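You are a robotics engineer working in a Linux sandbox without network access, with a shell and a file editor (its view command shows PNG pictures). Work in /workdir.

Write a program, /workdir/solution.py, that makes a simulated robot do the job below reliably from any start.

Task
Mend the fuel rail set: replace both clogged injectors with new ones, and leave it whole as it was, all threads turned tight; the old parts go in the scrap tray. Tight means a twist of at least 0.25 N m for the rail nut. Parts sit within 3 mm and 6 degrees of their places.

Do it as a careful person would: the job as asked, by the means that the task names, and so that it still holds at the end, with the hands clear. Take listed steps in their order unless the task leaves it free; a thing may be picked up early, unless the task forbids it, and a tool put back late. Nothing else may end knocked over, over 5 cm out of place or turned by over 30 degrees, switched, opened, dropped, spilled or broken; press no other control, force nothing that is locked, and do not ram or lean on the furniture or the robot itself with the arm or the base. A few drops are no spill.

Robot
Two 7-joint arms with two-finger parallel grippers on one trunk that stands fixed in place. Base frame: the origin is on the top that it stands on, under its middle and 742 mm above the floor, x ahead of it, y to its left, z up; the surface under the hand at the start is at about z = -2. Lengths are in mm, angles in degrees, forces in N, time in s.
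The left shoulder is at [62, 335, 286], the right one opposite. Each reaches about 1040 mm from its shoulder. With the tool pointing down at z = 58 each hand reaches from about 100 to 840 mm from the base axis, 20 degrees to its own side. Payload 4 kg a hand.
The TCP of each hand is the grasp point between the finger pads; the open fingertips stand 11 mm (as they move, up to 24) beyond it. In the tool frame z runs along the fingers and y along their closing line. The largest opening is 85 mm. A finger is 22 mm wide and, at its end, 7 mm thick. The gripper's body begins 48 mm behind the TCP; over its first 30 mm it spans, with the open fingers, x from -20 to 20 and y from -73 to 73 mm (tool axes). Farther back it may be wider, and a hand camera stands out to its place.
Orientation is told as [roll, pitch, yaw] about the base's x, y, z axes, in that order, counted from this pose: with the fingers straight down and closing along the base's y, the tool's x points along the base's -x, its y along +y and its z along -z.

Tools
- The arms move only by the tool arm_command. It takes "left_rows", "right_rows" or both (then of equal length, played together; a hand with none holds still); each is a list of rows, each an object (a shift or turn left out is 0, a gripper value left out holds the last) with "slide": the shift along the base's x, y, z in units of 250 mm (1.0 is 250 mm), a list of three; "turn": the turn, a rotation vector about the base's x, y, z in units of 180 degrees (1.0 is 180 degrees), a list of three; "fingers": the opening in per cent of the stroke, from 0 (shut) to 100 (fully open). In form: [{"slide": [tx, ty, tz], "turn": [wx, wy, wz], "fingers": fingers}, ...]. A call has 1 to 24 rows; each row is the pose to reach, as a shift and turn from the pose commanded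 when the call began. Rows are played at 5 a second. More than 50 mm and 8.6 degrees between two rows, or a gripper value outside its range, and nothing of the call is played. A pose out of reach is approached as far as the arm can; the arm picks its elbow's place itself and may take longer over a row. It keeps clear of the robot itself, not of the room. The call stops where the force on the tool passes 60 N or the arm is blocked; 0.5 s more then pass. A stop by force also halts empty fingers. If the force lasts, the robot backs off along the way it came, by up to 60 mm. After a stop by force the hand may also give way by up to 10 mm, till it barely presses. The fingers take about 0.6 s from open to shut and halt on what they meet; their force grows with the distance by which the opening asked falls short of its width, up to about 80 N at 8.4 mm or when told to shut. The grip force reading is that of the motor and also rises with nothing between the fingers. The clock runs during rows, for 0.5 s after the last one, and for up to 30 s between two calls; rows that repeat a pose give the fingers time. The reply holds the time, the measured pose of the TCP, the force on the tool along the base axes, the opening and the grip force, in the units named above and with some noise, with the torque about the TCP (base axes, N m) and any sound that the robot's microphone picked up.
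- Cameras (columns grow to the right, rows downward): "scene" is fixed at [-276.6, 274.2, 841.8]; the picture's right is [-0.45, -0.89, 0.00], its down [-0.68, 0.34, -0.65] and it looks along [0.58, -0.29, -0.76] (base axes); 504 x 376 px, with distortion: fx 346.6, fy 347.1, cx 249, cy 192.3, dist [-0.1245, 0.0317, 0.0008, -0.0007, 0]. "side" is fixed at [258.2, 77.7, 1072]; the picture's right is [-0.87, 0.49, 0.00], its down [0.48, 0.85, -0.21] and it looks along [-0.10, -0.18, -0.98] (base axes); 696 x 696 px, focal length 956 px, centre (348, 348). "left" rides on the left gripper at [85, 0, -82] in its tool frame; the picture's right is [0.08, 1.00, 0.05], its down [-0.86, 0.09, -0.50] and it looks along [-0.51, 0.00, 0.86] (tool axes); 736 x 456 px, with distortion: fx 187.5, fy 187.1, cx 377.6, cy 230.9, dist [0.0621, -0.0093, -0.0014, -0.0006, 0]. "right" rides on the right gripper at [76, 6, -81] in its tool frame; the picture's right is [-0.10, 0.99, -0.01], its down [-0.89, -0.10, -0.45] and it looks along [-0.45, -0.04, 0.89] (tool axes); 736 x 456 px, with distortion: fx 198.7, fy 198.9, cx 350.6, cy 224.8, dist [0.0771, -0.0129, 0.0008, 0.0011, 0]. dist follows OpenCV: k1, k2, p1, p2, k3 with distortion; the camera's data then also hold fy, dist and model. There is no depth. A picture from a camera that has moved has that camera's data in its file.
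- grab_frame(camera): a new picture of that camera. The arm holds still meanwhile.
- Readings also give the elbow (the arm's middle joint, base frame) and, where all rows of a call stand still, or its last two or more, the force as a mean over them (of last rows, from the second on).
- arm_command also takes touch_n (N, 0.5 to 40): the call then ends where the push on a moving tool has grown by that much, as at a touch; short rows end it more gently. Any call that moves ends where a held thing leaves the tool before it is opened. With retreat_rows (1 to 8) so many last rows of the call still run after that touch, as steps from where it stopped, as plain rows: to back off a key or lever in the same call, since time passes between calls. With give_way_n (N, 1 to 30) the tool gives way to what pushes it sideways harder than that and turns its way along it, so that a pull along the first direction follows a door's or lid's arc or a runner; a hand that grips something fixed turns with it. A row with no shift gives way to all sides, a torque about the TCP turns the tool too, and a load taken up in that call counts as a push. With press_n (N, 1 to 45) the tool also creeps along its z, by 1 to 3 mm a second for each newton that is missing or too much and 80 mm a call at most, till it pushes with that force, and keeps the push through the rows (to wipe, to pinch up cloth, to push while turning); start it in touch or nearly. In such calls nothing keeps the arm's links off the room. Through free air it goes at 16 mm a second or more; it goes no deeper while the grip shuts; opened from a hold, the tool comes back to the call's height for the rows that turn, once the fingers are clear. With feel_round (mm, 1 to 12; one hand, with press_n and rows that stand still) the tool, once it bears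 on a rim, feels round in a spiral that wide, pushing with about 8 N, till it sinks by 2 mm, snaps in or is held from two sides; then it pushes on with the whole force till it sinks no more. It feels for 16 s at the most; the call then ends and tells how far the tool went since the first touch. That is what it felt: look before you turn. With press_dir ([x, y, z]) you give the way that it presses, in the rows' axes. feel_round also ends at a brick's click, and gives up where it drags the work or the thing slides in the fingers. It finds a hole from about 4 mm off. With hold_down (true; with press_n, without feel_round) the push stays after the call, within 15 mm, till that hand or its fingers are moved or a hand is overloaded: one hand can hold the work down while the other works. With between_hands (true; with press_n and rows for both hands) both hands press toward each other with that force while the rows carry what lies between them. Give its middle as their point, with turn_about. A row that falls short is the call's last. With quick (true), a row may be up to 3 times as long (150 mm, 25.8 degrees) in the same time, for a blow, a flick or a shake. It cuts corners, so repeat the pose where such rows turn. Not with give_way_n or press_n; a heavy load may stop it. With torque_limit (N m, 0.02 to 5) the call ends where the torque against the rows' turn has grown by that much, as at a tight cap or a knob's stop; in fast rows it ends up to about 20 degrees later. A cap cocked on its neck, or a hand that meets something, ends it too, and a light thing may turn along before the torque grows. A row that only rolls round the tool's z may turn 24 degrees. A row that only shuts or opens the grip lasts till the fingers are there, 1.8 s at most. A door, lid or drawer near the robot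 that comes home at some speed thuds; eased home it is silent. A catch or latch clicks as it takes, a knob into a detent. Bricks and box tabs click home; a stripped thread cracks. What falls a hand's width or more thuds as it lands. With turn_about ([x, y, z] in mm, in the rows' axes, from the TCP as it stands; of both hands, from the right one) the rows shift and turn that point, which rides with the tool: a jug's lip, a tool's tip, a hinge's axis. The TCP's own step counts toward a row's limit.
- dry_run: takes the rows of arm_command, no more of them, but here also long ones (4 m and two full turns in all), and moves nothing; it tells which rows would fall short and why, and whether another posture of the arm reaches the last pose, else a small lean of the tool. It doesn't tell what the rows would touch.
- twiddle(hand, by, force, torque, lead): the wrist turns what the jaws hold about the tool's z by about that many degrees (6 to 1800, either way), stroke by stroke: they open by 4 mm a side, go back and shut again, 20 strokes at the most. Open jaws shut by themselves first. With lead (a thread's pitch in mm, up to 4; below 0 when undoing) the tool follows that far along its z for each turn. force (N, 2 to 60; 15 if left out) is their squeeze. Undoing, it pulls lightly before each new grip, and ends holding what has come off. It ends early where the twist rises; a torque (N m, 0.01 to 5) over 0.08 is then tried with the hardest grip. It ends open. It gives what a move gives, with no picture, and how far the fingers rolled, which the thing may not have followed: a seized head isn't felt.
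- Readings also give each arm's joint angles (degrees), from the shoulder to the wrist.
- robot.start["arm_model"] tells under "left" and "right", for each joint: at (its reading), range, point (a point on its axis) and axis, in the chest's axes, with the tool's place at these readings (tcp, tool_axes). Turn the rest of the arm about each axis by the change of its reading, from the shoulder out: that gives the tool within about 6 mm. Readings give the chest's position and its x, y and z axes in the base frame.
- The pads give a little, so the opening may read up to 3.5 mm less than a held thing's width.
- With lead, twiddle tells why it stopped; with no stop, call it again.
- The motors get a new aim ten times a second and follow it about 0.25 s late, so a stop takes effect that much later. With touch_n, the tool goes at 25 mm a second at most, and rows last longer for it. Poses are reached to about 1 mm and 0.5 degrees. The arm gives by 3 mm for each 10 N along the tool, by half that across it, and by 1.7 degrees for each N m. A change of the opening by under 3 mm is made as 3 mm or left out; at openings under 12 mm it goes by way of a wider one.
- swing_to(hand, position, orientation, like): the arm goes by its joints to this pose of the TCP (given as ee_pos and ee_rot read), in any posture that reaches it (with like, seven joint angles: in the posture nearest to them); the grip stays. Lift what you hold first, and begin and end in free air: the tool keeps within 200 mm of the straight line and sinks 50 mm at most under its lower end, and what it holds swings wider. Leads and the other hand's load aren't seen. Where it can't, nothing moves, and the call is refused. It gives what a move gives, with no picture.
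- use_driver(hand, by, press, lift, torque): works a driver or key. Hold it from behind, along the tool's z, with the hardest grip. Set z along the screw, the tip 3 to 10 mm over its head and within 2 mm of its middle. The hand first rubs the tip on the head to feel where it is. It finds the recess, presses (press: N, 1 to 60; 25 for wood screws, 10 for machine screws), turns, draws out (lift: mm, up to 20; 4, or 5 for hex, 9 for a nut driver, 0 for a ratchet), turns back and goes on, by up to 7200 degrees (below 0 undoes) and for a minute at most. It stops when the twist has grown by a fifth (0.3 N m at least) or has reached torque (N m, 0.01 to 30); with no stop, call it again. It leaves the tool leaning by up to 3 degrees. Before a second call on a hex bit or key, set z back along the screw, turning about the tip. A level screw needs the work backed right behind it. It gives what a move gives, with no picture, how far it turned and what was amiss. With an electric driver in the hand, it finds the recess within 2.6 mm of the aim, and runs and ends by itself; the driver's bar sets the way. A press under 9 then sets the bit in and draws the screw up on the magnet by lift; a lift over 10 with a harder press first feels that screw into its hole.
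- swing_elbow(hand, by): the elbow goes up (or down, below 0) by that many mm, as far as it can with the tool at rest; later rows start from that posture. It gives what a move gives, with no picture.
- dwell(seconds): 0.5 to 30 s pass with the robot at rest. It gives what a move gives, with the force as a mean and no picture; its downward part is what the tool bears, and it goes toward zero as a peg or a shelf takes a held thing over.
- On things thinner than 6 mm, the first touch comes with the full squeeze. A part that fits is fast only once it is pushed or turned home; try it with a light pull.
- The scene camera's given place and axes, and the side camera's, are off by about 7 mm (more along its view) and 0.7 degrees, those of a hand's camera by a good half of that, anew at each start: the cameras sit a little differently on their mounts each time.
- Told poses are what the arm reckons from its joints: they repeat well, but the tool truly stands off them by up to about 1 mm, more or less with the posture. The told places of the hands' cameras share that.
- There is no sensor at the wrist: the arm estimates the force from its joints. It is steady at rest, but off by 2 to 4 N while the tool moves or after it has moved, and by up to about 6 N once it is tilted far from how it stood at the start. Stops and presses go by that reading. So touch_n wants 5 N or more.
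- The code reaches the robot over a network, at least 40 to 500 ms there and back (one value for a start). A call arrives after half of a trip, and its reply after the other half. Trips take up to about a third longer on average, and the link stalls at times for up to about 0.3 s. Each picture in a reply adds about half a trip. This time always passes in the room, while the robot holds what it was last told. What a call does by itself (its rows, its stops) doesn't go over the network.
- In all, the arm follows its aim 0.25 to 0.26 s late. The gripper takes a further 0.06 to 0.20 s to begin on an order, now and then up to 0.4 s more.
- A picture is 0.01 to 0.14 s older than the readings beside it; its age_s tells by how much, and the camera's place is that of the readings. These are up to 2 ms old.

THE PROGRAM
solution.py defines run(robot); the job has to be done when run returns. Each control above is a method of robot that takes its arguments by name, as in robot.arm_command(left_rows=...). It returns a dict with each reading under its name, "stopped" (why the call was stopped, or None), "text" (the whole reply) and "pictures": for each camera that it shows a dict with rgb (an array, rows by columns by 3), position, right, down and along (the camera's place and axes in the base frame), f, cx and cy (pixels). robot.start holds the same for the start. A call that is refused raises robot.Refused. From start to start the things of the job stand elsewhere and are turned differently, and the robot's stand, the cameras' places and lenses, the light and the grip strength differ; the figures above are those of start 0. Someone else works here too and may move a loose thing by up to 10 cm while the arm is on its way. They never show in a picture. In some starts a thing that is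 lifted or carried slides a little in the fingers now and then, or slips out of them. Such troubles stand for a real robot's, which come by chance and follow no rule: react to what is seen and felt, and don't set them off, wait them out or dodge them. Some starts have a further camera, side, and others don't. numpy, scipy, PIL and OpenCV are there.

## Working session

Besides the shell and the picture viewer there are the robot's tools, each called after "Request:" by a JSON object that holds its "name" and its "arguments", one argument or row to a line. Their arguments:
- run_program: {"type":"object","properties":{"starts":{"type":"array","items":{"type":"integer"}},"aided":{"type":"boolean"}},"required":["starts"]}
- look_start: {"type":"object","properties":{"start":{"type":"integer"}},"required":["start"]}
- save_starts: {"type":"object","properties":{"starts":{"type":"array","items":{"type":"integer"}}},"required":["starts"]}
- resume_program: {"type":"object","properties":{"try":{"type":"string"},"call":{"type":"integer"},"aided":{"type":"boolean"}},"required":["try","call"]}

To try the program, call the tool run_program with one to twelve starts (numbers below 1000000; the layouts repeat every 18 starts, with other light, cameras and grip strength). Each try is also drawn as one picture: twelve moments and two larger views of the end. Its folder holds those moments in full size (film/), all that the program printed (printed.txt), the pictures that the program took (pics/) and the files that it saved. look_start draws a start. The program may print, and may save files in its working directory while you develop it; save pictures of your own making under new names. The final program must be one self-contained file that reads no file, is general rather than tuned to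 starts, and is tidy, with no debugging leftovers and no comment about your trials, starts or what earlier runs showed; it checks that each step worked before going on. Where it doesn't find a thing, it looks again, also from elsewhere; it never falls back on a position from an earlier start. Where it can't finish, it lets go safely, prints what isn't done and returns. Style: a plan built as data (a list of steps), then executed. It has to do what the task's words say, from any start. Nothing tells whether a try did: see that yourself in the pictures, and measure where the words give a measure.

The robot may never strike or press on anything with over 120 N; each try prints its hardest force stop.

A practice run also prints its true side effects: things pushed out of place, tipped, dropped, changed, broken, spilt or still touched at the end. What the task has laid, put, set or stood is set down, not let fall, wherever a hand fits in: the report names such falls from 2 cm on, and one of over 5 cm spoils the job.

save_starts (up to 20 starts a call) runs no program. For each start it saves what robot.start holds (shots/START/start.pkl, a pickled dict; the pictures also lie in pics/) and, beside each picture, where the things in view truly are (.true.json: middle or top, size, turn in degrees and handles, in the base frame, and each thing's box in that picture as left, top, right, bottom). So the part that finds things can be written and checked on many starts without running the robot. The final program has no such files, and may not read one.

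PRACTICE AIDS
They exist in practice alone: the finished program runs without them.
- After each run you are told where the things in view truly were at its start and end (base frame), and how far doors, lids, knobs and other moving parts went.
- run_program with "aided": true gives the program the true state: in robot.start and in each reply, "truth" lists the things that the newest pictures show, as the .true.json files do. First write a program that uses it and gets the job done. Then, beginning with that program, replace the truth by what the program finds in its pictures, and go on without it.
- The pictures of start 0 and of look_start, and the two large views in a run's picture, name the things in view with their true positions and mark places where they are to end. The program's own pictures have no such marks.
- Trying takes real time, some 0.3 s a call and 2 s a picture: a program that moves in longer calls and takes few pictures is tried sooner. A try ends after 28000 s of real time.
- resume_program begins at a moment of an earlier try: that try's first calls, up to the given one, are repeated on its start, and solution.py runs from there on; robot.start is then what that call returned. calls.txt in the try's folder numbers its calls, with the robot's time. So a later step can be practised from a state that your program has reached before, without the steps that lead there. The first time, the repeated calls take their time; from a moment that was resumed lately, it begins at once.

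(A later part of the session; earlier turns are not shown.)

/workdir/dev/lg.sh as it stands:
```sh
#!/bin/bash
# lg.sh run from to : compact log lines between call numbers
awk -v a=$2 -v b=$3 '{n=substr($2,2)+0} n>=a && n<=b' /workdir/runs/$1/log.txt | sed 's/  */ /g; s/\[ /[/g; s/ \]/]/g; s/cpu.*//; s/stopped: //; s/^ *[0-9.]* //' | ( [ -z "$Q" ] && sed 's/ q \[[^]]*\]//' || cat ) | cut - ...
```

```bash
cd /workdir/dev && cat src/i_steps.py
```

```text
# ---------------------------------------------------------------- the steps

PITCH, STROKE, SHORT_STROKE = 1.25, 260, 19
TIGHT, AMPLE_TWIST, TWIST_LIMIT = 0.25, 0.4, 0.6
PUSH_LIMIT = 50.0
FAR_TRAY = 14.0


def ring_offsets(*radii):
    return [(0, 0, 0)] + [turn(Z * way) @ (radius, 0, 0) for radius in radii for way in (0, 180, 60, 240, 120, 300)]


def find_everything(worker):
    views = worker.survey(SURVEY)
    try:
        worker.bench = Bench(views)
    except Trouble:
        worker.bench = Bench(worker.survey(WIDER_SURVEY))


def choose_stroke(worker, nut):
    """The hand that can best turn a nut on its stud, the heading in the middle of its stroke, and the stroke's span."""
    options = []
    for hand, (span, middle) in itertools.product(worker.hands, ((STROKE, 0), (170, -45), (170, 0), (170, 45))):
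        middle += heading(nut.pose.at - hand.shoulder)
        poses = [nut.top_grasp(middle + angle, upright(nut.pose.at + rise * Z)).tool
                 for rise in (0, 38) for angle in np.linspace(-span, span, 14) / 2]
        cost = (STROKE - span) / 40 + hand.reach_to(nut.pose.at) / 300
        options.append((cost, hand, poses, nut.top_width + PLAY, middle, span))
    hand, _, _, middle, span = worker.choose(options, [nut, worker.bench.rail], ample=6)
    return hand, middle, span


def look_at_nut(worker, hand, nut, middle, stroke):
    """Finds a nut on its stud from three sides, ends above it where the stroke begins, and returns the views."""
    worker.go(hand, from_above(nut.pose.at + 55 * Z, middle), OPEN)
    views = [hand.look()]
    for angle in (stroke / 2, -stroke):
        hand.roll(angle)
        hand.move(hand.aim)
        views.append(hand.look())
    pose, match = nut.find(views, nut.middle(), 0, worker.bench.table)
    if match < GOOD_MATCH - 0.1 or pose.axes[2, 2] < 0.7:
        worker.locate(nut)
        nut.mounted = nut.home is None or norm(nut.pose.at - nut.home.at) < 15
        raise Trouble("the nut is not seen on its stud")
    nut.pose = pose
    return views


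def grip_nut(worker, hand, nut, higher=0.0):
    grasp = nut.top_grasp(heading(hand.aim.axes[:, 0]), nut.pose.moved(higher * Z))
    hand.set_gap(grasp.width + PLAY)
    worker.close_on(hand, nut, grasp)


def regrip_nut(hand, angle):
    """Lets go of a nut, rolls the hand and grips it again."""
    width = hand.gap
    hand.set_gap(width + PLAY)
    hand.roll(angle)
    hand.set_gap(0)
    if abs(hand.gap - width) > 3.5:
        raise Trouble("the nut is no longer between the fingers")


def unscrew(worker, number):
    bench, nut = worker.bench, worker.bench.nuts[number]
    hand, middle, span = choose_stroke(worker, nut)
    views = look_at_nut(worker, hand, nut, middle, span)
    bench.fit_to_ear(views, number)
    grip_nut(worker, hand, nut)
    grip = nut.top_grasp(0, upright(ORIGIN)).tool.inverse()
    for _ in range(0, 12 * 360, span):
        before = hand.pose @ grip
        if hand.roll(span, span / 360 * PITCH):
            raise Trouble("the nut does not turn")
        nut.pose = hand.pose @ grip
        if nut.pose.at[2] > bench.studs[number][2] + 4 and not hand.is_held_down():
            break
        regrip_nut(hand, -span)
    else:
        raise Trouble("the nut does not come off")
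    hand.feel(-8 * Z)
    nut.pose = hand.pose @ grip
    nut.home = nut.pose.moved((before.at - nut.pose.at) * (0.5, 0.5, 0))
    worker.lift(hand, nut, Grasp(hand.pose, hand.gap), 25)


def put_aside(worker, thing):
    worker.park(worker.fetch(thing), [thing.taker])


def take_off_nut(worker, number):
    nut = worker.bench.nuts[number]
    if nut.mounted:
        unscrew(worker, number)
    put_aside(worker, nut)


def reach_for(worker, thing, cost_of):
    """Brings a hand above a thing on the set, and returns it with its grasp. An arm pulls best close in."""
    costs = {hand: cost_of(hand) + max(0, hand.reach_to(thing.pose.at) - 430) / 12 for hand in worker.hands}
    options = [(costs[hand] + grasp.cost, hand, [grasp.tool], grasp.width + PLAY, grasp)
               for hand in worker.hands for grasp in thing.grasps(worker.bench.table)]
    hand, _, gap, grasp = worker.choose(options, [thing])
    worker.go(hand, grasp.tool.backed(45), gap)
    return hand, grasp


def take_off_rail(worker):
    bench, rail = worker.bench, worker.bench.rail
    if rail.mounted:
        bench.fit_to_studs()
        hand, grasp = reach_for(worker, rail, lambda hand: hand.reach_to(bench.tray.at) / 1000)
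        worker.close_on(hand, rail, grasp)
        worker.lift(hand, rail, grasp)
    put_aside(worker, rail)


def choose_tray_place(worker, hand, injector, grip):
    """A tool pose that lays an injector in the tray, and its cost; the flatter, the better."""
    tray, gap, options = worker.bench.tray, (hand.gap if hand.held else injector.top_width) + PLAY, []
    for tilt, way, roll in itertools.product((62, 52, 40, 27, 15), range(0, 360, 30), range(0, 360, 45)):
        ahead, across = (turn(Z * way) @ tray.axes).T[:2]
        tool = from_above(ORIGIN, heading(ahead) + roll).turned(across * -tilt)
        middle, lowest = injector.middle(tool @ grip), np.vstack(injector.parts(tool @ grip))[:, 2].min()
        cost = (middle[2] - lowest) / 6 + tilt / 100 + 0.5 * abs(tool.axes[2, 1])
        for aside in (-24, 24, 0):
            placed = tool.moved(tray.at + aside * across - middle * (1, 1, 0) + (5 - lowest) * Z)
            poses = [placed, placed.moved(40 * Z), placed.backed(35)]
            options.append((cost + (aside == 0), hand, poses, gap, cost))
    _, (tool, *_), _, cost = worker.choose(options, least=4, ample=12)
    return tool, cost + strain(hand.side, tool)


def tray_cost(worker, hand, injector, grip):
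    try:
        cost = choose_tray_place(worker, hand, injector, grip)[1]
    except NoRoom:
        return FAR_TRAY
    worker.tried.pop()
    return min(cost, FAR_TRAY)


def pull_injector(worker, injector):
    grip = injector.top_grasp(0, upright(ORIGIN)).tool.inverse()
    costs = {hand: tray_cost(worker, hand, injector, grip) + FAR_TRAY * (hand is injector.taker)
             for hand in worker.hands}
    hand, grasp = reach_for(worker, injector, costs.get)
    if Injector(injector.pose, injector.scale).overlap([hand.look()]) > 0.3:
        raise Trouble("the injector that was taken for clogged looks good")
    worker.close_on(hand, injector, grasp)
    worker.lift(hand, injector, grasp)


def look_at_tray(worker, hand):
    """Finds the tray anew, and returns the view that shows it."""
    bench = worker.bench
    for distances in ((150, 190), FAR_LOOKS[1:]):
        views = worker.look_at(bench.tray.at, distances, [hand], count=1)
        found = find_tray(views, bench.table)
        if found and TRAY_SIDES[0] < 2 * found[1] < TRAY_SIDES[1]:
            bench.tray, bench.tray_half = found
            return views
    raise Trouble("the scrap tray is not in view")


def scrap_injector(worker, number):
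    bench = worker.bench
    injector = bench.seated[bench.clogged_seats[number]]
    if injector.mounted:
        pull_injector(worker, injector)
    try:
        hand = (worker.holder_of(injector)
                or worker.pick_up(injector, lambda hand, *_: hand.reach_to(bench.tray.at) / 200))
    except NoRoom:
        if bench.is_in_tray(injector):
            print("A clogged injector has fallen into the tray, where no hand fits round it.")
            return
        raise
    if tray_cost(worker, hand, injector, hand.grip) >= FAR_TRAY:
        worker.park(hand, worker.hands)
        hand = worker.pick_up(injector, lambda other, *_: FAR_TRAY * (other is hand))
    look_at_tray(worker, hand)
    tool = choose_tray_place(worker, hand, injector, hand.grip)[0]
    worker.go(hand, tool.moved(60 * Z))
    hand.move(tool.moved(20 * Z))
    if hand.feel(-22 * Z) and not hand.is_at(tool, 12):
        raise Trouble("the injector did not come down in the tray")
    worker.let_go(hand)
    others = [part for other in bench.seated if other is not injector for part in other.parts()]
    views = [view.without(others) for view in look_at_tray(worker, hand)]
    pose, match = injector.find(views, injector.middle(), 50, bench.table)
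    if match > FAINT_MATCH:
        injector.pose = pose
    if not bench.is_in_tray(injector):
        injector.lost = True
        raise Trouble("the injector does not lie in the tray")


def snap_in(worker, hand):
    """Presses the held injector home in its seat and lets go of it."""
    hand.snapped = False
    worker.lower_home(hand, 19, 6, ring_offsets(2.2, 4.2), 15)
    hand.press(PUSH_LIMIT)
    if not hand.snapped:
        raise Trouble("the injector does not snap into its seat")
    injector = hand.leave()
    injector.pose, injector.mounted = injector.home, True
    worker.let_go(hand)


def look_at_seat(worker, injector):
    """Finds a seated injector's pose from straight above, where its connector stands out."""
    middle, options = injector.middle(), []
    for hand, facing, height in itertools.product(worker.hands, range(0, 360, 20), (120, 150, 190)):
        tool = from_above(ORIGIN, facing)
        tool = tool.moved(middle + height * Z - tool(hand.mount.at))
        shift, vector = hand.aim.way_to(tool)
        options.append((height / 60 + norm(shift) / 300 + norm(vector) / 300, hand, [tool], OPEN))
    hand, (tool,), _ = worker.choose(options, least=10, ample=25)
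    worker.go(hand, tool, OPEN)
    views = [hand.look()]
    turned = [injector.home.turned(Z * yaw) for yaw in range(0, 360, 10)]
    pose = max(turned, key=lambda pose: injector.overlap(views, pose))
    x = align(views, lambda x: injector.outlines(pose.nudged((x[0], x[1], 0, 0, 0, x[2])))[:1], (3, 3, 15))[0]
    if injector.overlap(views, pose.nudged((x[0], x[1], 0, 0, 0, x[2]))) < 0.5:
        raise Trouble("the new injector is not seen in its seat")
    injector.pose = pose.turned(Z * x[2])


def fit_new_injector(worker, number):
    """Puts a new injector in, and again as long as its connector does not point like the others."""
    bench = worker.bench
    injector = bench.spares[number]
    injector.home = bench.seated[bench.clogged_seats[number]].home
    for slack in (3.0, 3.5, 4.0, 5.0):
        if not injector.mounted:
            snap_in(worker, worker.fetch(injector))
        look_at_seat(worker, injector)
        if abs(injector.pose.way_to(injector.home)[1][2]) < slack:
            return
        hand, grasp = reach_for(worker, injector, lambda hand: norm(hand.aim.at - injector.pose.at) / 300)
        worker.close_on(hand, injector, grasp)
        worker.lift(hand, injector, grasp, 18)
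    raise Trouble("the injector's connector does not point the right way")


def put_back_rail(worker):
    rail = worker.bench.rail
    if not rail.mounted:
        hand = worker.fetch(rail)
        worker.lower_home(hand, 22, 6, ring_offsets(1.6) + [(0, 0, 0.6), (0, 0, -0.6)] + ring_offsets(3.2), 15)
        hand.snapped = False
        hand.press(20)
        if not hand.is_at(hand.tool_for_load(rail.home), 4.5):
            raise Trouble("the rail is not down on its posts")
        rail.mounted = True
        worker.let_go(hand)


def start_nut(worker, nut):
    """Sets a nut on its stud and turns it until the thread holds it."""
    hand = worker.fetch(nut)
    worker.lower_home(hand, 10, 2, ring_offsets(1.6, 3.0))
    nut.mounted = True
    hand.leave()
    hand.roll(-120, -PITCH / 3, torque_limit=TWIST_LIMIT)
    worker.let_go(hand)


def turn_down(worker, hand, nut, span, height):
    """Turns a nut down from this height, to the twist limit or past the turns it needs."""
    grip_nut(worker, hand, nut, 3)
    grip, lowest = hand.pose.inverse() @ nut.pose, hand.aim.at[2] - max(height, 0)
    for _ in range(0, int(max(height + 0.5, 2) / PITCH * 360), span):
        if hand.roll(-span, max(-span / 360 * PITCH, lowest - hand.aim.at[2]), torque_limit=TWIST_LIMIT):
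            break
        regrip_nut(hand, span)
    nut.pose = hand.pose @ grip
    worker.let_go(hand)


def tighten(worker, hand, nut, span):
    """Tightens a nut in short strokes until the twist is ample or the wrist is at its end; returns the greatest."""
    grip_nut(worker, hand, nut, 3)
    twist = 0.0
    for angle in [2, 4, 8] + [SHORT_STROKE] * (span // SHORT_STROKE - 1):
        twist = max(twist, hand.twist_met(-angle))
        if twist >= AMPLE_TWIST:
            break
    worker.let_go(hand)
    return twist


def screw_on_nut(worker, number):
    """Turns a nut down in rounds, until a round with the hardest grip no longer sinks it, and measures its twist."""
    nut, seat, last = worker.bench.nuts[number], worker.bench.studs[number][2], np.inf
    if not nut.mounted:
        start_nut(worker, nut)
    hand, middle, span = choose_stroke(worker, nut)
    look_at_nut(worker, hand, nut, middle, -span)
    while nut.pose.at[2] < last - 0.9:
        last = nut.pose.at[2]
        turn_down(worker, hand, nut, span, last - seat)
        look_at_nut(worker, hand, nut, middle, -span)
    if nut.pose.at[2] > seat + 3.5:
        unscrew(worker, number)
        raise Trouble("the nut does not go down on the rail")
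    twist = tighten(worker, hand, nut, span)
    verdict = "is tight" if twist > TIGHT + 0.02 else "may not be tight, as the pads slip on it"
    print(f"A rail nut has taken a twist of {twist:.2f} N m and {verdict}.")


def clear_hands(worker):
    """Sets down whatever is still held and brings both hands to rest."""
    for hand in sorted(worker.hands, key=lambda hand: bool(hand.held)):
        if hand.held:
            worker.park(hand, [hand])
        worker.send_to_rest(hand)


PLAN = [("find the set, the tray and the new injectors", find_everything),
        ("take off the first rail nut", take_off_nut, 0),
        ("take off the second rail nut", take_off_nut, 1),
        ("take off the rail", take_off_rail),
        ("scrap the first clogged injector", scrap_injector, 0),
        ("scrap the second clogged injector", scrap_injector, 1),
        ("fit the first new injector", fit_new_injector, 0),
        ("fit the second new injector", fit_new_injector, 1),
        ("put the rail back", put_back_rail),
        ("screw the first rail nut on tight", screw_on_nut, 0),
        ("screw the second rail nut on tight", screw_on_nut, 1),
        ("bring the hands clear", clear_hands)]
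ATTEMPTS = 8


def carry_out(worker, title, step, *arguments):
    """Tries a step until it has worked, and tells whether it has. Each step takes up from the state that it finds."""
    worker.tried.clear()
    for _ in range(ATTEMPTS):
        try:
            step(worker, *arguments)
            return True
        except worker.troubles as trouble:
            print(f"Trouble in the step '{title}': {trouble}.")
            with contextlib.suppress(*worker.troubles):
                worker.draw_back()
    return False


def run(robot):
    worker = Worker(robot)
    for number, step in enumerate(PLAN):
        if not carry_out(worker, *step):
            carry_out(worker, *PLAN[-1])
            print("Not done: " + "; ".join(title for title, *_ in PLAN[number:-1] or [step]) + ".")
            return
    print("The fuel rail set is mended.")
```

```bash
cd /workdir/dev && cat src/h_worker.py; grep -n -i "snap\|force" ../runs/036_start121/log.txt | cut -c1-200 | head
```

```text
# ---------------------------------------------------------------- looking, taking and putting down

SURVEY = [((280, 130, 380), 75), ((260, 130, 380), -165), ((280, 480, 380), 90)]
WIDER_SURVEY = [((200, 60, 300), 170), ((420, 330, 400), 0), ((150, 560, 300), -10), ((330, 0, 420), 0)]
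UNSEEN_SPACE = [box((130, 900), (-450, 450), (-10, 160)), box((380, 900), (-450, 450), (-10, 310))]
CLOSE_LOOKS, FAR_LOOKS = (75, 120, 170, 230), (210, 270, 330)
MEETING_PLACES = np.array([(280, 0, 290), (330, 0, 380), (230, 0, 330), (400, 0, 450),
                           (150, 0, 330), (170, 0, 270), (160, 70, 310), (160, -70, 310)], float)
DETOUR = 5.0
GIVING_HAND = Solid(gripper_parts(20 + PLAY) + WRIST_PARTS)


def cheapest(options, room_of, least, ample=15.0):
    """The choice with the lowest cost among pairs (cost, choice), where a lack of room adds to the cost."""
    lowest, best = np.inf, None
    for cost, choice in sorted(options, key=lambda option: option[0]):
        if cost >= lowest:
            break
        room = room_of(choice)
        cost += 4 * max(0.0, (ample - room) / (ample - least)) ** 2
        if room >= least and cost < lowest:
            lowest, best = cost, choice
    if best is None:
        raise NoRoom("there is no pose with room enough")
    return best


def taking_facings(thing, taker, grip):
    """The costs of the facings with which a hand can take a thing out of the other one's grip, and bring it home."""
    return {facing: cost + strain(taker.side, thing.top_grasp(facing, thing.home).tool)
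            for facing, cost in thing.facings.items()
            if GIVING_HAND.clearance(thing.top_grasp(facing, grip).tool(hand_points(OPEN / 2)), 12) >= 12}


class Worker:
    """Both hands at the bench."""

    def __init__(self, robot):
        readings = dict(robot.start)
        self.hands = [Hand(robot, name, readings) for name in ("left", "right")]
        self.overviews = {hand: [(robot.start["pictures"][hand.name], self.robot_parts(hand))] for hand in self.hands}
        self.bench, self.tried = None, []
        self.troubles = Trouble, robot.Refused, ValueError

    def other(self, hand):
        return self.hands[hand is self.hands[0]]

    def holder_of(self, thing):
        return next((hand for hand in self.hands if hand.held is thing), None)

    def surroundings(self, *leave_out):
        held = [hand.held for hand in self.hands]
        return STAND_PARTS + (self.bench.parts([*held, *leave_out]) if self.bench else UNSEEN_SPACE)

    def travel(self, hand, goal, gap=None):
        table = box((-300, 1200), (-1200, 1200), (-99, self.bench.table if self.bench else 0))
        obstacles = Solid(self.surroundings() + self.other(hand).parts() + [table])
        for _ in range(2):
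            if hand.is_wound_up():
                with contextlib.suppress(NoRoom):
                    hand.travel(hand.rest, obstacles)
                    hand.unwind()
            hand.travel(goal, obstacles, gap, self.bench and self.bench.hazard)
            if not hand.is_wound_up():
                break

    def send_to_rest(self, hand):
        if not hand.is_at(hand.rest, 10):
            self.travel(hand, hand.rest)
            hand.unwind()

    def go(self, hand, goal, gap=None):
        """Brings a hand to a pose, with the other one out of the way."""
        self.send_to_rest(self.other(hand))
        self.travel(hand, goal, gap)

    def choose(self, options, leave_out=(), least=2.0, ample=15.0):
        """The best of options (cost, hand, tool poses, opening, ...), less its cost. Those tried before cost more."""
        solids = {hand: Solid(self.surroundings(*leave_out) + self.other(hand).parts(self.other(hand).rest))
                  for hand in self.hands}
        gauge = functools.cache(lambda hand, gap: hand.gauge(solids[hand], gap))

        def cost_of(cost, hand, poses):
            tried = sum(user is hand and norm(pose.at - poses[0].at) < 10 and abs(pose.axes - poses[0].axes).max() < 0.2
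                        for user, pose in self.tried)
            return cost + max(strain(hand.side, pose) for pose in poses) + tried

        def room_of(choice):
            hand, poses, gap = choice[:3]
            points = hand_points(round(gap))
            lowest = min((pose(points)[:, 2] + 20 * (points[:, 2] > -20)).min() for pose in poses)
            return min(map(gauge(hand, gap), poses)) if lowest > self.bench.table + 10 else -np.inf

        choice = cheapest([(cost_of(*option[:3]), option[1:]) for option in options], room_of, least, ample)
        self.tried.append((choice[0], choice[1][0]))
        return choice

    def robot_parts(self, hand):
        """What a hand's camera may see of the arms and their loads."""
        return hand.arm_parts() + hand.pose.place(hand.load) + self.other(hand).parts()

    def look(self, hand, thing=None):
        """A view without the robot and, if a thing is looked for, without what could be taken for it."""
        view = hand.look().without(self.robot_parts(hand) + (self.bench.lookalikes(thing) if thing else STAND_PARTS))
        if thing:
            view.empty = view.without(self.surroundings(thing)).clear
        return view

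    def survey(self, spots):
        """Takes overviews from these spots, sets the cameras right, and returns the views of all overviews so far."""
        views = []
        for hand, overviews in self.overviews.items():
            for place, facing in spots:
                self.go(hand, from_above(np.multiply(place, (1, hand.side, 1)), facing * hand.side), OPEN)
                overviews.append((hand.take_picture(), self.robot_parts(hand)))
            hand.calibrate([picture for picture, _ in overviews])
            views += [hand.look(picture).without(parts + STAND_PARTS) for picture, parts in overviews]
        return views

    def look_at(self, place, distances, hands, thing=None, count=2):
        """Views of a place from different sides."""
        views, blockers = [], Solid(self.surroundings(thing))
        poses = [(distance / 100 + norm(tilt) / 25, from_above(place, facing).turned(tilt).backed(distance))
                 for facing in range(0, 360, 30) for distance in distances
                 for tilt in [ORIGIN] + [25 * turn(Z * way) @ X for way in range(0, 360, 90)]]
        for _ in range(count):
            options = []
            for hand, (cost, pose) in itertools.product(hands, poses):
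                eye = pose(hand.mount.at)
                if all(angle_between(eye - place, view.camera.at - place) > 28 for view in views):
                    cost += 3 * (blockers.clearance(np.linspace(place + 12 * Z, eye, 30)) < 2)
                    cost += hand.reach_to(place) / 600 + norm(hand.aim.way_to(pose)[1]) / 500
                    options.append((cost, hand, [pose], hand.gap if hand.held else OPEN))
            hand, (pose,), gap = self.choose(options, least=10, ample=45)
            self.go(hand, pose, gap)
            views.append(self.look(hand, thing))
            hands = [hand]
        return views

    def locate(self, thing):
        """Finds a thing anew, round its last known place or else all over the table, and returns views that show it."""
        table = self.bench.table
        below = np.array([*thing.middle()[:2], table + 12])
        spots = sorted(box((160, 440), (-450, -150, 150, 450), below[2:]), key=lambda spot: norm(spot - below))
        looks = [(thing.middle(), CLOSE_LOOKS)] * (not thing.lost) + [(spot, FAR_LOOKS) for spot in (below, *spots)]
        for place, distances in looks:
            with contextlib.suppress(NoRoom):
                for _ in range(3):
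                    views = self.look_at(place, distances, self.hands, thing)
                    pose, match = thing.find(views, place, distances[0] + 50, table)
                    if match < FAINT_MATCH:
                        break
                    if match > GOOD_MATCH and distances == CLOSE_LOOKS and norm(thing.middle(pose) - place) < 35:
                        thing.seen_at(pose)
                        return views
                    place, distances = thing.middle(pose), CLOSE_LOOKS
        raise Trouble(f"the {thing.name} is nowhere to be seen")

    def close_on(self, hand, thing, grasp):
        """Goes the last way to a grasp and shuts the fingers."""
        hand.settle(grasp.tool.backed(20))
        if hand.feel(grasp.tool.at - hand.aim.at):
            if norm(hand.pose.at - grasp.tool.at) > 4:
                raise Trouble(f"the fingers met something on their way to the {thing.name}")
            hand.settle(hand.pose.backed(1.5))
        hand.set_gap(0)
        if not -3.5 < hand.gap - grasp.width < 8:
            raise Trouble(f"the fingers did not shut on the {thing.name}")

    def lift(self, hand, thing, grasp, distance=30):
        """Draws a gripped thing straight up."""
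        hand.take(thing, grasp)
        if thing.mounted:
            thing.mounted, thing.taker, thing.home = False, hand, thing.home or hand.pose @ hand.grip
        goal = hand.aim.moved(distance * Z)
        hand.shift(distance * Z, 2)
        if not hand.is_at(goal, 5):
            hand.ease_off()
            thing.mounted = norm(hand.leave().pose.at - thing.home.at) < 10
            raise Trouble(f"the {thing.name} does not come up")

    def pick_up(self, thing, cost_of=lambda hand, hold, grip: 0.0):
        """Takes a loose thing by the best grasp, with cost_of added, and returns the hand."""
        views = self.locate(thing)

        def choose(keep=None):
            options = []
            for hand, grasp in itertools.product(self.hands, thing.grasps(self.bench.table)):
                poses = [grasp.tool.backed(distance) for distance in (0, 20, 40)]
                cost = grasp.cost + cost_of(hand, grasp.hold, grasp.tool.inverse() @ thing.pose)
                cost -= hand is keep and hand.is_at(poses[-1], 10)
                options += [(cost + extra, hand, poses, grasp.width + play, grasp)
                            for play, extra in ((PLAY, 0), (PLAY / 2, 4))]
            return self.choose(options, [thing], least=-1, ample=8)

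        hand, poses, gap, grasp = choose()
        self.go(hand, poses[-1], gap)
        views.append(self.look(hand, thing))
        pose, match = thing.fit(views, thing.pose)
        if min(match, thing.fit(views[-1:], pose)[1]) < FAINT_MATCH:
            raise Trouble(f"the {thing.name} is no longer where it was")
        thing.seen_at(pose)
        self.tried.pop()
        hand, poses, gap, grasp = choose(hand)
        if not hand.is_at(poses[-1], 10) or abs(hand.gap - gap) > 3:
            self.go(hand, poses[-1], gap)
        self.close_on(hand, thing, grasp)
        self.lift(hand, thing, grasp)
        return hand

    def fetch(self, thing):
        """Gets a thing into a hand that holds it by its top and can bring it home, and returns that hand."""
        def cost_of(hand, hold, grip):
            if hold == "top":
                costs = [strain(hand.side, home @ grip.inverse()) + (thing.taker is self.other(hand))
                         for home in thing.homes()]
            else:
                costs = taking_facings(thing, self.other(hand), grip).values() if hold == "side" else []
            return min([DETOUR, *costs])

        for _ in range(6):
            hand = self.holder_of(thing) or self.pick_up(thing, cost_of)
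            if cost_of(hand, hand.grasp.hold, hand.grip) >= DETOUR:
                self.park(hand, [thing.taker] if thing.taker else self.hands)
            elif hand.grasp.hold == "side":
                return self.hand_over(hand, self.other(hand))
            else:
                return hand
        raise Trouble(f"no hand can bring the {thing.name} to its place")

    def let_go(self, hand):
        """Opens the fingers and draws back."""
        if hand.held:
            hand.leave()
        hand.set_gap(min(hand.gap + PLAY, OPEN))
        hand.move(hand.aim.backed(35), 12)

    def park(self, hand, reachers):
        """Sets the held thing down, best where these hands can reach it and after a short way over bare table."""
        thing, options = hand.held, []
        tool = Pose(ORIGIN, tilted(hand.aim.axes, 180) if hand.grasp.laying is None else hand.grasp.laying)
        tool = tool.moved(-thing.middle(tool @ hand.grip) * (1, 1, 0) - tool(np.vstack(hand.load))[:, 2].min() * Z)
        next_grasp = min(replace(thing, pose=tool @ hand.grip).grasps(0), key=lambda grasp: grasp.cost)
        tools = [tool, next_grasp.tool] if next_grasp.hold == "awkward" else [tool]
        footprint, room_at = wireframe([tool(np.vstack(hand.load))], 30), self.bench.free_room([thing])
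        for place in box(range(120, 640, 25), range(-575, 576, 25), (self.bench.table,)):
            if room_at(place[None]) > 35 and 250 < hand.reach_to(place) < 700:
                way = norm(place - hand.aim.at) * (1 + 2 * np.mean(room_at(np.linspace(hand.aim.at, place)) < 5))
                missed = sum(not 250 < user.reach_to(place) < 660 for user in reachers)
                for yaw in range(0, 360, 15 if thing is self.bench.rail else 45):
                    room = room_at(upright(place, yaw)(footprint)).min()
                    if room > 15:
                        cost = (way + abs(wrap(yaw))) / 400 + max(0, 3 - room / 20) ** 2 + 2 * DETOUR * missed
                        options.append((cost, hand, [upright(place, yaw) @ tool for tool in tools], hand.gap + PLAY))
        tool = self.choose(options, least=10, ample=40)[1][0]
        self.go(hand, tool.moved(22 * Z))
        hand.check_grip()
        if not hand.feel((self.bench.table - 20 - hand.aim(hand_points(round(hand.gap)))[:, 2].min()) * Z):
            raise Trouble(f"the {thing.name} did not come down on the table")
        self.let_go(hand)

    def lower_home(self, hand, above, slack, offsets, force=TOUCH):
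        """Lowers the held thing to within slack of its home's height; where it lands higher, tries beside."""
        thing, options = hand.held, []
        for home in thing.homes():
            tool = hand.tool_for_load(home).moved((above + 10) * Z)
            options.append((abs(joints_for(hand.side, tool)[6]) / 200, hand, [tool], hand.gap + PLAY, home))
        _, (hover,), _, home = self.choose(options, least=-3, ample=3)
        self.go(hand, hover)
        for dx, dy, yaw in offsets:
            if not hand.check_grip():
                raise Trouble(f"the {thing.name} has turned in the fingers")
            tool = hand.tool_for_load(home)
            hand.settle(tool.nudged((dx, dy, 0, 0, 0, yaw)).moved(above * Z))
            hand.feel(-(above + 8) * Z, force)
            if hand.pose.at[2] < tool.at[2] + slack:
                return
            hand.shift((tool.at[2] + above - hand.pose.at[2]) * Z)
        raise Trouble(f"the {thing.name} does not go into its place")

    def meeting_poses(self, giver, taker):
        """Where one hand holds out its thing, where the other takes it by its top, and with which facing."""
        thing, options, places = giver.held, [], zip(MEETING_PLACES, self.bench.hazard(MEETING_PLACES))
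        facings = taking_facings(thing, taker, giver.grip)
        facings = {facing: cost for facing, cost in facings.items() if cost < min(facings.values()) + 1}
        for (place, hazard), toward, rise, roll in itertools.product(places, (70, 90, 110, 130), (15, 35, 55, 75),
                                                                     range(0, 360, 20)):
            axis = turn(Z * toward * taker.side) @ turn(Y * -rise) @ X
            pose = Pose(place, axes_from(axis, Z) @ turn(Z * roll))
            giving = giver.tool_for_load(pose)
            cost = strain(giver.side, giving) + hazard / 2
            if cost < 4:
                for facing, extra in facings.items():
                    taking = thing.top_grasp(facing, pose).tool
                    options.append((cost + extra + strain(taker.side, taking), (giving, taking, facing)))
        room = {hand: hand.gauge(Solid(self.surroundings()), OPEN / 2) for hand in self.hands}
        return cheapest(options, lambda choice: min(room[giver](choice[0]), room[taker](choice[1])), 25, 50)

    def see_held_out(self, giver, taker, taking):
        """Fits a thing that may have slid in one hand. The other looks from two sides and ends ready to take it."""
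        thing, gap, views = giver.held, giver.held.top_width + 2 * PLAY, []
        asides = [taking.nudged((0, 0, 0, *change)).backed(distance) for distance in (40, 80)
                  for change in (70 * Z, -70 * Z, -35 * Y, 35 * X, -35 * X)]
        room = taker.gauge(Solid(self.surroundings() + giver.parts()), gap)
        for pose in cheapest([(strain(taker.side, pose), pose) for pose in asides], room, 10), taking.backed(30):
            self.travel(taker, pose, gap)
            views.append(self.look_between(taker))
        views.append(self.look_between(giver))
        tips, expected = giver.pose.backed(4 - fingertip(giver.gap)), giver.pose @ giver.grip
        slid = [tips.nudged((aside, 0, sunk, 0, tilt, 0)) @ tips.inverse() @ expected
                for aside, sunk, tilt in itertools.product((-4, 0, 4), (-3, 1, 5, 9), range(-24, 25, 8))]
        slid.sort(key=lambda pose: -thing.overlap(views, pose))
        return max((thing.fit(views, pose) for pose in [expected] + slid[:8]), key=lambda fit: fit[1])

    def hand_over(self, giver, taker):
        """Passes a thing that is held by its side to a hand that takes it by its top."""
        thing = giver.held
        giving, taking, facing = self.meeting_poses(giver, taker)
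        self.go(giver, giving)
        thing.pose, match = self.see_held_out(giver, taker, taking)
        if match < FAINT_MATCH - 0.1:
            self.park(giver, self.hands)
            raise Trouble(f"the {thing.name} did not lie in the hand as expected")
        giver.grip, grasp = giver.pose.inverse() @ thing.pose, thing.top_grasp(facing)
        self.close_on(taker, thing, grasp)
        taker.take(thing, grasp)
        self.let_go(giver)
        views = [self.look_between(hand) for hand in (taker, giver)]
        taker.know_grip(thing.fit_in_hand([view.seen_from(taker.pose) for view in views], taker.grip), views[0])
        return taker

    def look_between(self, hand):
        other = self.other(hand)
        return hand.look().without(other.pose.place(gripper_parts(other.gap)))

    def draw_back(self):
        """Takes the hands away from whatever they were at. An empty one lets go first; a load is to be gripped anew."""
        for hand in sorted(self.hands, key=lambda hand: bool(hand.held)):
            if not hand.is_at(hand.rest, 10):
                if hand.held:
                    hand.grasp.hold, hand.grasp.laying = "awkward", None
                else:
                    hand.set_gap(min(hand.gap + PLAY / 2, OPEN))
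                way = 30 * (Z if hand.held else -hand.aim.axes[:, 2])
                room = hand.gauge(Solid(self.other(hand).arm_parts() + STAND_PARTS))
                if room(hand.aim.moved(way)) > min(room(hand.aim) - 3, 10):
                    hand.shift(way, 6)
74: 196.1 #77    L shift<feel<unscrew [279.8 216.4 158.5] [ -0.2   0.  -77.5] g 23.9 F [1 2 2] T 0.02 q [  26    6   -1  133    0   41 -129] stopped in row 4 (left hand): the force on the tool changed
75: 197.6 #78    L shift<feel<unscrew [279.8 216.4 158.5] [ -0.2   0.  -77.5] g 23.9 F [1 1 1] T -0.05 q [  26    6   -1  133    0   41 -129] stopped in row 4 (left hand): the force on the tool change
83: 210.6 #85    L shift<feel<park [445.4 375.1  24.6] [  0.2   0.1 -77.5] g 23.9 F [1 0 0] T 0.15 q [ -2  37   6 118  -9  25 -87] stopped in row 15 (left hand): the force on the tool changed by as mu
84: 212.1 #86    L shift<feel<park [445.6 375.1  24.6] [  0.2   0.1 -77.5] g 23.9 F [2 0 0] T 0.11 q [ -2  37   6 118  -9  25 -87] stopped in row 4 (left hand): the force on the tool changed by as muc
140: 357.2 #142    R shift<feel<unscrew [263.6 -87.6 158.5] [0.1 0.  0.1] g 23.9 F [0 0 0] T 0.09 q [ -2  32 -72 121  38  54  89] stopped in row 4 (right hand): the force on the tool changed by as muc
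141: 358.7 #143    R shift<feel<unscrew [263.7 -87.6 158.5] [0.1 0.1 0.1] g 23.9 F [0 0 1] T 0.13 q [ -2  32 -72 121  37  54  89] stopped in row 4 (right hand): the force on the tool changed by as muc
191: 461.2 #192    R shift<feel<park [145.7 126.   25.4] [  -0.2    0.2 -115.4] g 23.9 F [1 0 0] T 0.06 q [ 84  43   7 103  -8  34  -7] stopped in row 15 (right hand): the force on the tool changed by
192: 462.9 #193    R shift<feel<park [145.8 126.2  25.4] [  -0.2    0.2 -115.4] g 23.9 F [ 0 -1  0] T 0.05 q [ 84  43   7 103  -8  34  -7] stopped in row 4 (right hand): the force on the tool changed 
214: 511.0 #215    L shift<feel<park [420.3 475.3  30.3] [  0.    0.1 161.8] g 21.2 F [1 0 1] T 0.16 q [-22  37   0 118   0  26  41] stopped in row 14 (left hand): the force on the tool changed by as 
215: 512.6 #216    L shift<feel<park [420.3 475.2  30.3] [  0.    0.2 161.8] g 21.2 F [1 0 0] T 0.09 q [-22  37   0 118   0  26  41] stopped in row 4 (left hand): the force on the tool changed by as m
```

```bash
cd /workdir/dev && grep -n "press<snap_in" ../runs/036_start121/log.txt | head -3 | cut -c1-100; grep -n "passed\|60 N\|blocked" ../runs/036_start121/log.txt | cut -c1-260 | head
```

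```text
328: 709.7 #325    R shift<press<snap_in [273.2 101.4 117.4] [  0.2  -0.5 -67.8] g 13.2 F [-4  0 17]
329: 710.7 #326    R shift<press<snap_in [273.  102.  117.3] [  0.2  -0.5 -67.8] g 13.2 F [-4 -1 18]
330: 711.7 #327    R shift<press<snap_in [272.7 102.5 117.1] [  0.2  -0.4 -67.8] g 13.2 F [-5  0 22]
339: 720.9 #336    R shift<press<snap_in [270.  108.9 111.1] [  0.1   0.  -67.4] g 12.4 F [ 0  0 -1] T 0.06 q [ 52  38 -20  94  16  51  35] stops so far: 1, the hardest at 60 N stopped in row 1 (right hand): the force on the tool passed its limit at 60 N (the 
340: 721.8 #337    R shift<ease_off<press [270.1 109.6 112.9] [  0.2   0.2 -67.4] g 12.4 F [0 0 0] T 0.06 q [ 52  38 -20  94  15  51  35] stops so far: 1, the hardest at 60 N
342: 724.0 #338    R shift<draw_back<carry_out [269.7 109.7 142.8] [  0.2   0.2 -67.4] g 12.4 F [0 0 0] T -0.07 q [ 51  35 -20  92  14  55  36] stops so far: 1, the hardest at 60 N
344: 725.4 #339    R follow<move<travel [270.4 109.9 157.7] [  0.2   0.2 -67.4] g 12.4 F [ 0  0 -3] T 0.1 q [ 51  34 -21  91  14  57  36] stops so far: 1, the hardest at 60 N
345: 730.1 #341    R follow<travel<travel [144.1  24.7  96.6] [   0.1    0.1 -157.5] g 12.4 F [ 0 -1  0] T 0.11 q [ 78  26   2 119  -1  35 -53] stops so far: 1, the hardest at 60 N
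346: 733.6 #342    R shift<feel<park [144.8  24.5  54.8] [   0.    -0.2 -157.5] g 0.0 F [ 0 -1  0] T 0.11 q [ 77  32   1 121  -2  27 -52] stops so far: 1, the hardest at 60 N stopped in row 14 (right hand): the force on the tool changed by as much as was asked
348: 734.8 #343    R set_gap<draw_back<carry_out [144.8  24.5  54.8] [   0.    -0.2 -157.5] g 6.1 F [ 0 -1  1] T 0.13 q [ 77  32   1 121  -2  27 -52] stops so far: 1, the hardest at 60 N
349: 736.6 #344    R shift<draw_back<carry_out [144.5  24.3  85.2] [   0.    -0.2 -157.5] g 6.1 F [ 0 -1  0] T 0.02 q [ 77  28   2 120  -2  33 -52] stops so far: 1, the hardest at 60 N
351: 742.8 #346    R follow<travel<travel [ 369.4 -540.1  380. ] [ -0.1   0.1 120. ] g 6.1 F [1 0 1] T -0.01 q [  3   9  45  86  -7  88 -18] stops so far: 1, the hardest at 60 N
352: 743.8 #347    R follow<travel<travel [ 369.6 -539.8  379.9] [ -0.1   0.1 120. ] g 6.1 F [1 0 1] T 0.0 q [  3   9  45  86  -6  88 -18] stops so far: 1, the hardest at 60 N
```

```bash
cd /workdir/dev && W=230 ./lg.sh 036_start121 296 345; cat dbg.py | head -80; ls ../runs/036_start121 ../runs/036_start121/pics | head -150 | tr '\n' ' '
```

```text
#296 R follow<move<settle [273.9 97.9 139.5] [-0.5 1.8 -81.] g 12.8 F [-1 0 0] T -0.01
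#297 R shift<feel<lower_home [274.2 98.6 131.1] [-0.4 1.7 -81.] g 12.8 F [0 -1 1] T 0.02 stopped in row 10 (right hand): the force on the tool changed by as much as was asked; the commanded pose now 
#298 R shift<feel<lower_home [274. 98.8 131.2] [-0.4 1.8 -81.] g 12.8 F [-2 -1 1] T 0.0 stopped in row 7 (right hand): the force on the tool changed by as much as was asked; the commanded pose now l
#299 R shift<lower_home<snap_in [274.2 97.8 140.4] [-0.5 1.8 -81.] g 12.8 F [1 0 0] T -0.02
#300 view 41 right look<check_grip<lower_home
#300 SEE injector fit_in_hand [268.5 101.1 95.9] yaw -92.4 tilt 4.9 grip [3.5 -0. 75.5] chg [3.1 -0. -2.7] [-0.1 3.1 -3.7] 
#301 R follow<move<settle [272.8 101.4 135.8] [0.4 -1.4 -79.1] g 12.8 F [-1 -1 -1] T -0.12
#302 R follow<move<settle [272.8 101.5 137.1] [-0.1 -1.4 -78.6] g 12.8 F [0 0 0] T -0.12
#303 R shift<feel<lower_home [272.9 102.2 131.] [0. -1.4 -78.6] g 12.8 F [1 1 0] T -0.11 stopped in row 9 (right hand): the force on the tool changed by as much as was asked; the commanded pose now l
#304 R shift<feel<lower_home [273. 102.3 130.7] [0. -1.2 -78.5] g 12.8 F [0 0 0] T -0.06 stopped in row 6 (right hand): the force on the tool changed by as much as was asked; the commanded pose now l
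#305 R shift<lower_home<snap_in [272.5 101.1 136.5] [0. -1.2 -78.6] g 12.8 F [0 0 0] T -0.02
#306 view 42 right look<check_grip<lower_home
#306 SEE injector fit_in_hand [267.7 101.1 94.5] yaw -89.1 tilt 0.1 grip [1.5 -0. 72.8] chg [1.1 -0. -5.4] [-0. 1.1 -4.5] 
#307 R follow<move<settle [273.6 96.2 134.] [-0.3 0.5 -79.9] g 12.8 F [-1 1 0] T 0.07
#308 R shift<feel<lower_home [273.8 97.4 131.1] [-0.3 0.8 -79.7] g 12.8 F [-1 0 0] T 0.05 stopped in row 8 (right hand): the force on the tool changed by as much as was asked; the commanded pose now l
#309 R shift<feel<lower_home [274.2 97.6 131.] [-0.3 1.1 -79.7] g 13.2 F [0 0 1] T -0.03 stopped in row 7 (right hand): the force on the tool changed by as much as was asked; the commanded pose now l
#310 R shift<lower_home<snap_in [273.4 96.6 133.] [-0.2 0.5 -79.6] g 13.2 F [-1 1 -1] T -0.03
#311 view 43 right look<check_grip<lower_home
#311 SEE injector fit_in_hand [268.5 96. 91.6] yaw -88.1 tilt 2.1 grip [-2.2 -0. 72.2] chg [-2.6 -0. -6.1] [0.1 -2.6 -6.5] 
#312 R follow<move<settle [275.6 99. 133.2] [-0.3 4.4 -81.9] g 13.2 F [-1 0 1] T -0.08
#313 R shift<feel<lower_home [276. 99.6 130.3] [-0.2 4.8 -81.8] g 13.2 F [-1 0 1] T -0.09 stopped in row 8 (right hand): the force on the tool changed by as much as was asked; the commanded pose now l
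#314 R shift<feel<lower_home [275.8 100.1 130.2] [-0.2 4.8 -81.7] g 13.2 F [-1 -1 1] T 0.06 stopped in row 7 (right hand): the force on the tool changed by as much as was asked; the commanded pose now l
#315 R shift<lower_home<snap_in [275.8 98.6 132.5] [-0.1 4.3 -81.7] g 13.2 F [-1 -2 0] T 0.01
#316 view 44 right look<check_grip<lower_home
#316 SEE injector fit_in_hand [270.8 99.2 90.7] yaw -87.5 tilt 1.6 grip [-5.5 -0. 72.4] chg [-5.9 -0. -5.8] [0.5 -5.9 -9.2] 
#317 R follow<move<settle [271.3 95.7 133.4] [-0.4 7.8 -84.5] g 13.2 F [-1 0 0] T -0.13
#318 R shift<feel<lower_home [271.9 96.7 130.6] [-0.5 8.1 -84.3] g 13.2 F [0 -1 0] T -0.12 stopped in row 7 (right hand): the force on the tool changed by as much as was asked; the commanded pose now l
#319 R shift<feel<lower_home [271.4 96.6 130.5] [-0.2 8.1 -84.1] g 13.2 F [0 -1 1] T -0.11 stopped in row 7 (right hand): the force on the tool changed by as much as was asked; the commanded pose now l
#320 R shift<lower_home<snap_in [272. 95.5 132.5] [-0.3 8.1 -84.1] g 13.2 F [0 0 0] T -0.16
#321 view 45 right look<check_grip<lower_home
#321 SEE injector fit_in_hand [266.3 104.9 87.2] yaw -106.6 tilt 10.7 grip [3. -0. 77.2] chg [2.6 -0. -1.] [0.2 2.6 7.2] 
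#322 R follow<move<settle [275.8 98.7 138.8] [0.3 -1.2 -68.3] g 13.2 F [1 0 0] T 0.15
#323 R follow<move<settle [274.6 98.3 137.7] [0.4 -0.7 -67.9] g 13.2 F [1 0 0] T 0.07
#324 R shift<feel<lower_home [273.4 100.7 117.8] [0.2 -0.7 -67.8] g 12.8 F [-3 -1 13] T 0.14
#325 R shift<press<snap_in [273.2 101.4 117.4] [0.2 -0.5 -67.8] g 13.2 F [-4 0 17] T 0.11
#326 R shift<press<snap_in [273. 102. 117.3] [0.2 -0.5 -67.8] g 13.2 F [-4 -1 18] T 0.1
#327 R shift<press<snap_in [272.7 102.5 117.1] [0.2 -0.4 -67.8] g 13.2 F [-5 0 22] T 0.1
#328 R shift<press<snap_in [271.9 104. 116.7] [0.2 -0.3 -67.7] g 13.2 F [-6 1 25] T 0.07
#329 R shift<press<snap_in [270.9 105. 116.1] [0.3 -0.2 -67.7] g 13.2 F [-7 2 27] T -0.01
#330 R shift<press<snap_in [270.6 105.9 115.5] [0.2 0. -67.6] g 13.2 F [-8 2 30] T 0.0
#331 R shift<press<snap_in [269.7 107.3 114.7] [0.2 0. -67.6] g 13.2 F [-10 3 32] T -0.02
#332 R shift<press<snap_in [269.2 107.8 114.6] [0.3 0. -67.6] g 13.2 F [-10 3 35] T -0.02
#333 R shift<press<snap_in [268.8 108. 114.5] [0.3 0.1 -67.6] g 13.2 F [-10 4 36] T -0.02
#334 R shift<press<snap_in [268.7 108.5 114.3] [0.1 0. -67.6] g 13.2 F [-11 3 38] T -0.01
#335 R shift<press<snap_in [268.5 108.9 114.1] [0.2 0.1 -67.6] g 13.2 F [-10 4 39] T -0.02
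#336 R shift<press<snap_in [270. 108.9 111.1] [0.1 0. -67.4] g 12.4 F [0 0 -1] T 0.06 stops so far: 1, the hardest at 60 N stopped in row 1 (right hand): the force on the tool passed its limit at 60 N (the readings are from after 
#337 R shift<ease_off<press [270.1 109.6 112.9] [0.2 0.2 -67.4] g 12.4 F [0 0 0] T 0.06 stops so far: 1, the hardest at 60 N
#337 PRINT Trouble in the step 'fit the first new injector': the injector does not snap into its seat.
#338 R shift<draw_back<carry_out [269.7 109.7 142.8] [0.2 0.2 -67.4] g 12.4 F [0 0 0] T -0.07 stops so far: 1, the hardest at 60 N
#338 STEP fit the first new injector
#339 R follow<move<travel [270.4 109.9 157.7] [0.2 0.2 -67.4] g 12.4 F [0 0 -3] T 0.1 stops so far: 1, the hardest at 60 N
#341 R follow<travel<travel [144.1 24.7 96.6] [0.1 0.1 -157.5] g 12.4 F [0 -1 0] T 0.11 stops so far: 1, the hardest at 60 N
#342 R shift<feel<park [144.8 24.5 54.8] [0. -0.2 -157.5] g 0.0 F [0 -1 0] T 0.11 stops so far: 1, the hardest at 60 N stopped in row 14 (right hand): the force on the tool changed by as much as was asked; the commanded pose now 
#342 PRINT Trouble in the step 'fit the first new injector': the injector slipped out of the right hand.
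#343 R set_gap<draw_back<carry_out [144.8 24.5 54.8] [0. -0.2 -157.5] g 6.1 F [0 -1 1] T 0.13 stops so far: 1, the hardest at 60 N
#344 R shift<draw_back<carry_out [144.5 24.3 85.2] [0. -0.2 -157.5] g 6.1 F [0 -1 0] T 0.02 stops so far: 1, the hardest at 60 N
#344 STEP fit the first new injector

# ---- dev instrumentation
import builtins as _b, pickle as _p, time as _t, sys as _s
np.set_printoptions(precision=2, suppress=True, linewidth=220)
_log = open('log.txt', 'w'); _S = dict(t=0, n=0, calls=0, truth=None)
def log(*a): _b.print('%6.1f #%d' % (_S['t'], _S['calls']), *a, file=_log, flush=True)
def print(*a): log('PRINT', *a); _b.print(*a)
def _who(k=2):
    f = _s._getframe(k); names = []
    while f and len(names) < 3:
        if not f.f_code.co_name.startswith(('_', '<')) and f.f_code.co_name not in ('command',): names.append(f.f_code.co_name)
        f = f.f_back
    return '<'.join(names)
def _rd(r): return {k: x for k, x in r.items() if k.startswith(('left_', 'right_'))}
class _Spy:
    def __init__(s, r): s.r = r; s.start = r.start; s.Refused = r.Refused; _S['truth'] = r.start.get('truth'); [p.update(readings=_rd(r.start)) for p in r.start['pictures'].values()]
    def __getattr__(s, n):
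        def _f(**k):
            r = getattr(s.r, n)(**k); _S['calls'] += 1; _S['t'] = r.get('t', _S['t'])
            if n == 'grab_frame':
                _S['truth'] = r.get('truth'); r['pictures'][k['camera']]['readings'] = _rd(_S['w'].hands[0].readings); return r
            if n == 'dry_run':
                if 'every row' not in r['text']: log('   dry', _who(), r['text'][:200].replace('\n', ' | '))
                return r
            for h in ('left', 'right'):
                if h + '_rows' in k or k.get('hand') == h:
                    extra = [l[:110] for l in r['text'].split('\n') if not l.startswith(('left_', 'right_', 'chest', 't:', 'left joints', 'right joints'))]
                    log('  ', h[0].upper(), _who(), np.array(r[h + '_ee_pos']), np.array(r[h + '_ee_rot']), 'g', r[h + '_finger_gap'], 'F', np.round(r[h + '_contact_force']).astype(int), 'T', r[h + '_wrist_torque'][2], 'q', np.round(r[h + '_joint angles']).astype(int), *extra)
            return r
        return _f
_view = Hand.look
def _pp(P): return P and (P.at, P.axes)
def _saving_view(self, picture=None):
    picture = picture or self.robot.grab_frame(camera=self.name)['pictures'][self.name]
    v = _view(self, picture); _S['n'] += 1; w = _S.get('w')
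    d = dict(picture); d['rgb'] = cv2.imencode('.png', np.asarray(picture['rgb']))[1]
    _p.dump(dict(pic=d, hand=self.name, gap=self.gap, mount=_pp(self.mount), corr=_pp(self.correction), who=_who(), tag=_S.get('tag'), truth=_S['truth'], call=_S['calls'],
                 held={h.name: (h.held.name, _pp(h.grip)) for h in (w.hands if w else []) if h.held}, bench=w and w.bench and (_pp(w.bench.frame), w.bench.scale, [(t.name, _pp(t.pose)) for t in w.bench.things]), lost=w and w.bench and [t.lost for t in w.bench.things],
                 readings=picture['readings']), open('v%03d.pkl' % _S['n'], 'wb'))
    log('   view', _S['n'], self.name, _who())
    return v
def look(self, picture=None): return _saving_view(self, picture)
Hand.look = look
def _cmp(thing, pose):
    if pose is None: return 'NONE'
    kind = thing.name.split()[-1]
    c = pose(np.array({'nut': (0, 0, 7.5), 'rail': (0, 0, 23), 'injector': (0, -5, 32)}[kind]) * thing.scale)
    T = [t for t in _S['truth'] or [] if t['name'].endswith(kind)]
    out = '%s yaw %.1f tilt %.1f' % (c.round(1), heading(pose.axes[:, 0]), angle_between(pose.axes[:, 2], Z))
    if T: t = min(T, key=lambda t: norm(c - t['centre'])); out += ' | err %s yaw %s tilt %s' % ((c - t['centre']).round(1), t['yaw'], t['tilt'])
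    return out
def _watch(cls, name):
    f = getattr(cls, name)
    def _g(self, *a, **k):
        t = _t.process_time(); _S['deep'] = _S.get('deep', 0) + 1
        try: r = f(self, *a, **k)
        finally: _S['deep'] -= 1
        if _S['deep']: return r
        if name == 'fit_in_hand':
            h = _s._getframe(1).f_locals.get('taker') or _s._getframe(1).f_locals.get('self')
            log('SEE', self.name, name, _cmp(self, h.pose @ r), 'grip', r.at.round(1), 'chg', *[x.round(1) for x in a[1].way_to(r)], 'cpu %.1f' % (_t.process_time() - t))
        else: log('SEE', self.name, name, 'match %.2f' % r[1], _cmp(self, r[0]), 'cpu %.1f' % (_t.process_time() - t))
        return r
    setattr(cls, name, _g)
for _c in Thing.__subclasses__(): _watch(_c, 'find'); _watch(_c, 'fit'); _watch(_c, 'fit_in_hand')
def _step(title, f):
    def _g(w, *a):
        _S['w'] = w; _S['tag'] = title; log('STEP', title); return f(w, *a)
    return _g
_las = look_at_seat
def look_at_seat(w, inj):
    _las(w, inj); log('SEE seat', _cmp(inj, inj.pose), 'home yaw %.1f' % heading(inj.home.axes[:, 0]))
_tm = Hand.twist_met
def twist_met(h, a):
    t = _tm(h, a); log('TWIST', a, '%.2f' % t); return t
Hand.twist_met = twist_met
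_run = run
def run(robot):
    PLAN[:] = [(t, _step(t, f), *a) for t, f, *a in PLAN]
    try: _run(_Spy(robot))
../runs/036_start121: calls.txt film film.png log.txt pics printed.txt solution.py v001.pkl v002.pkl v003.pkl v004.pkl v005.pkl v006.pkl v007.pkl v008.pkl v009.pkl v010.pkl v011.pkl v012.pkl v013.pkl v014.pkl v015.pkl v016.pkl v017.pkl v018.pkl v019.pkl v020.pkl v021.pkl v022.pkl v023.pkl v024.pkl v025.pkl v026.pkl v027.pkl v028.pkl v029.pkl v030.pkl v031.pkl v032.pkl v033.pkl v034.pkl v035.pkl v036.pkl v037.pkl v038.pkl v039.pkl v040.pkl v041.pkl v042.pkl v043.pkl v044.pkl v045.pkl v046.pkl v047.pkl v048.pkl v049.pkl v050.pkl v051.pkl v052.pkl v053.pkl v054.pkl v055.pkl v056.pkl v057.pkl v058.pkl v059.pkl v060.pkl v061.pkl v062.pkl v063.pkl v064.pkl v065.pkl v066.pkl v067.pkl v068.pkl v069.pkl v070.pkl v071.pkl v072.pkl v073.pkl v074.pkl v075.pkl v076.pkl v077.pkl v078.pkl v079.pkl v080.pkl v081.pkl v082.pkl v083.pkl v084.pkl v085.pkl v086.pkl v087.pkl v088.pkl v089.pkl v090.pkl v091.pkl v092.pkl v093.pkl v094.pkl v095.pkl v096.pkl v097.pkl v098.pkl v099.pkl v100.pkl v101.pkl v102.pkl v103.pkl v104.pkl v105.pkl v106.pkl v107.pkl  ../runs/036_start121/pics: 000_left.json 000_left.png 000_right.json 000_right.png 000_scene.json 000_scene.png 000_side.json 000_side.png 012_left.json 012_left.png 017_left.json 017_left.png 022_left.json 022_left.png 029_right.json 029_right.png 034_right.json 034_right.png 039_right.json 039_right.png 046_left.json 046_left.png 049_left.json 049_left.png 054_left.json 054_left.png 103_left.json 103_left.png 108_left.json 108_left.png 120_right.json 120_right.png 123_right.json 
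```

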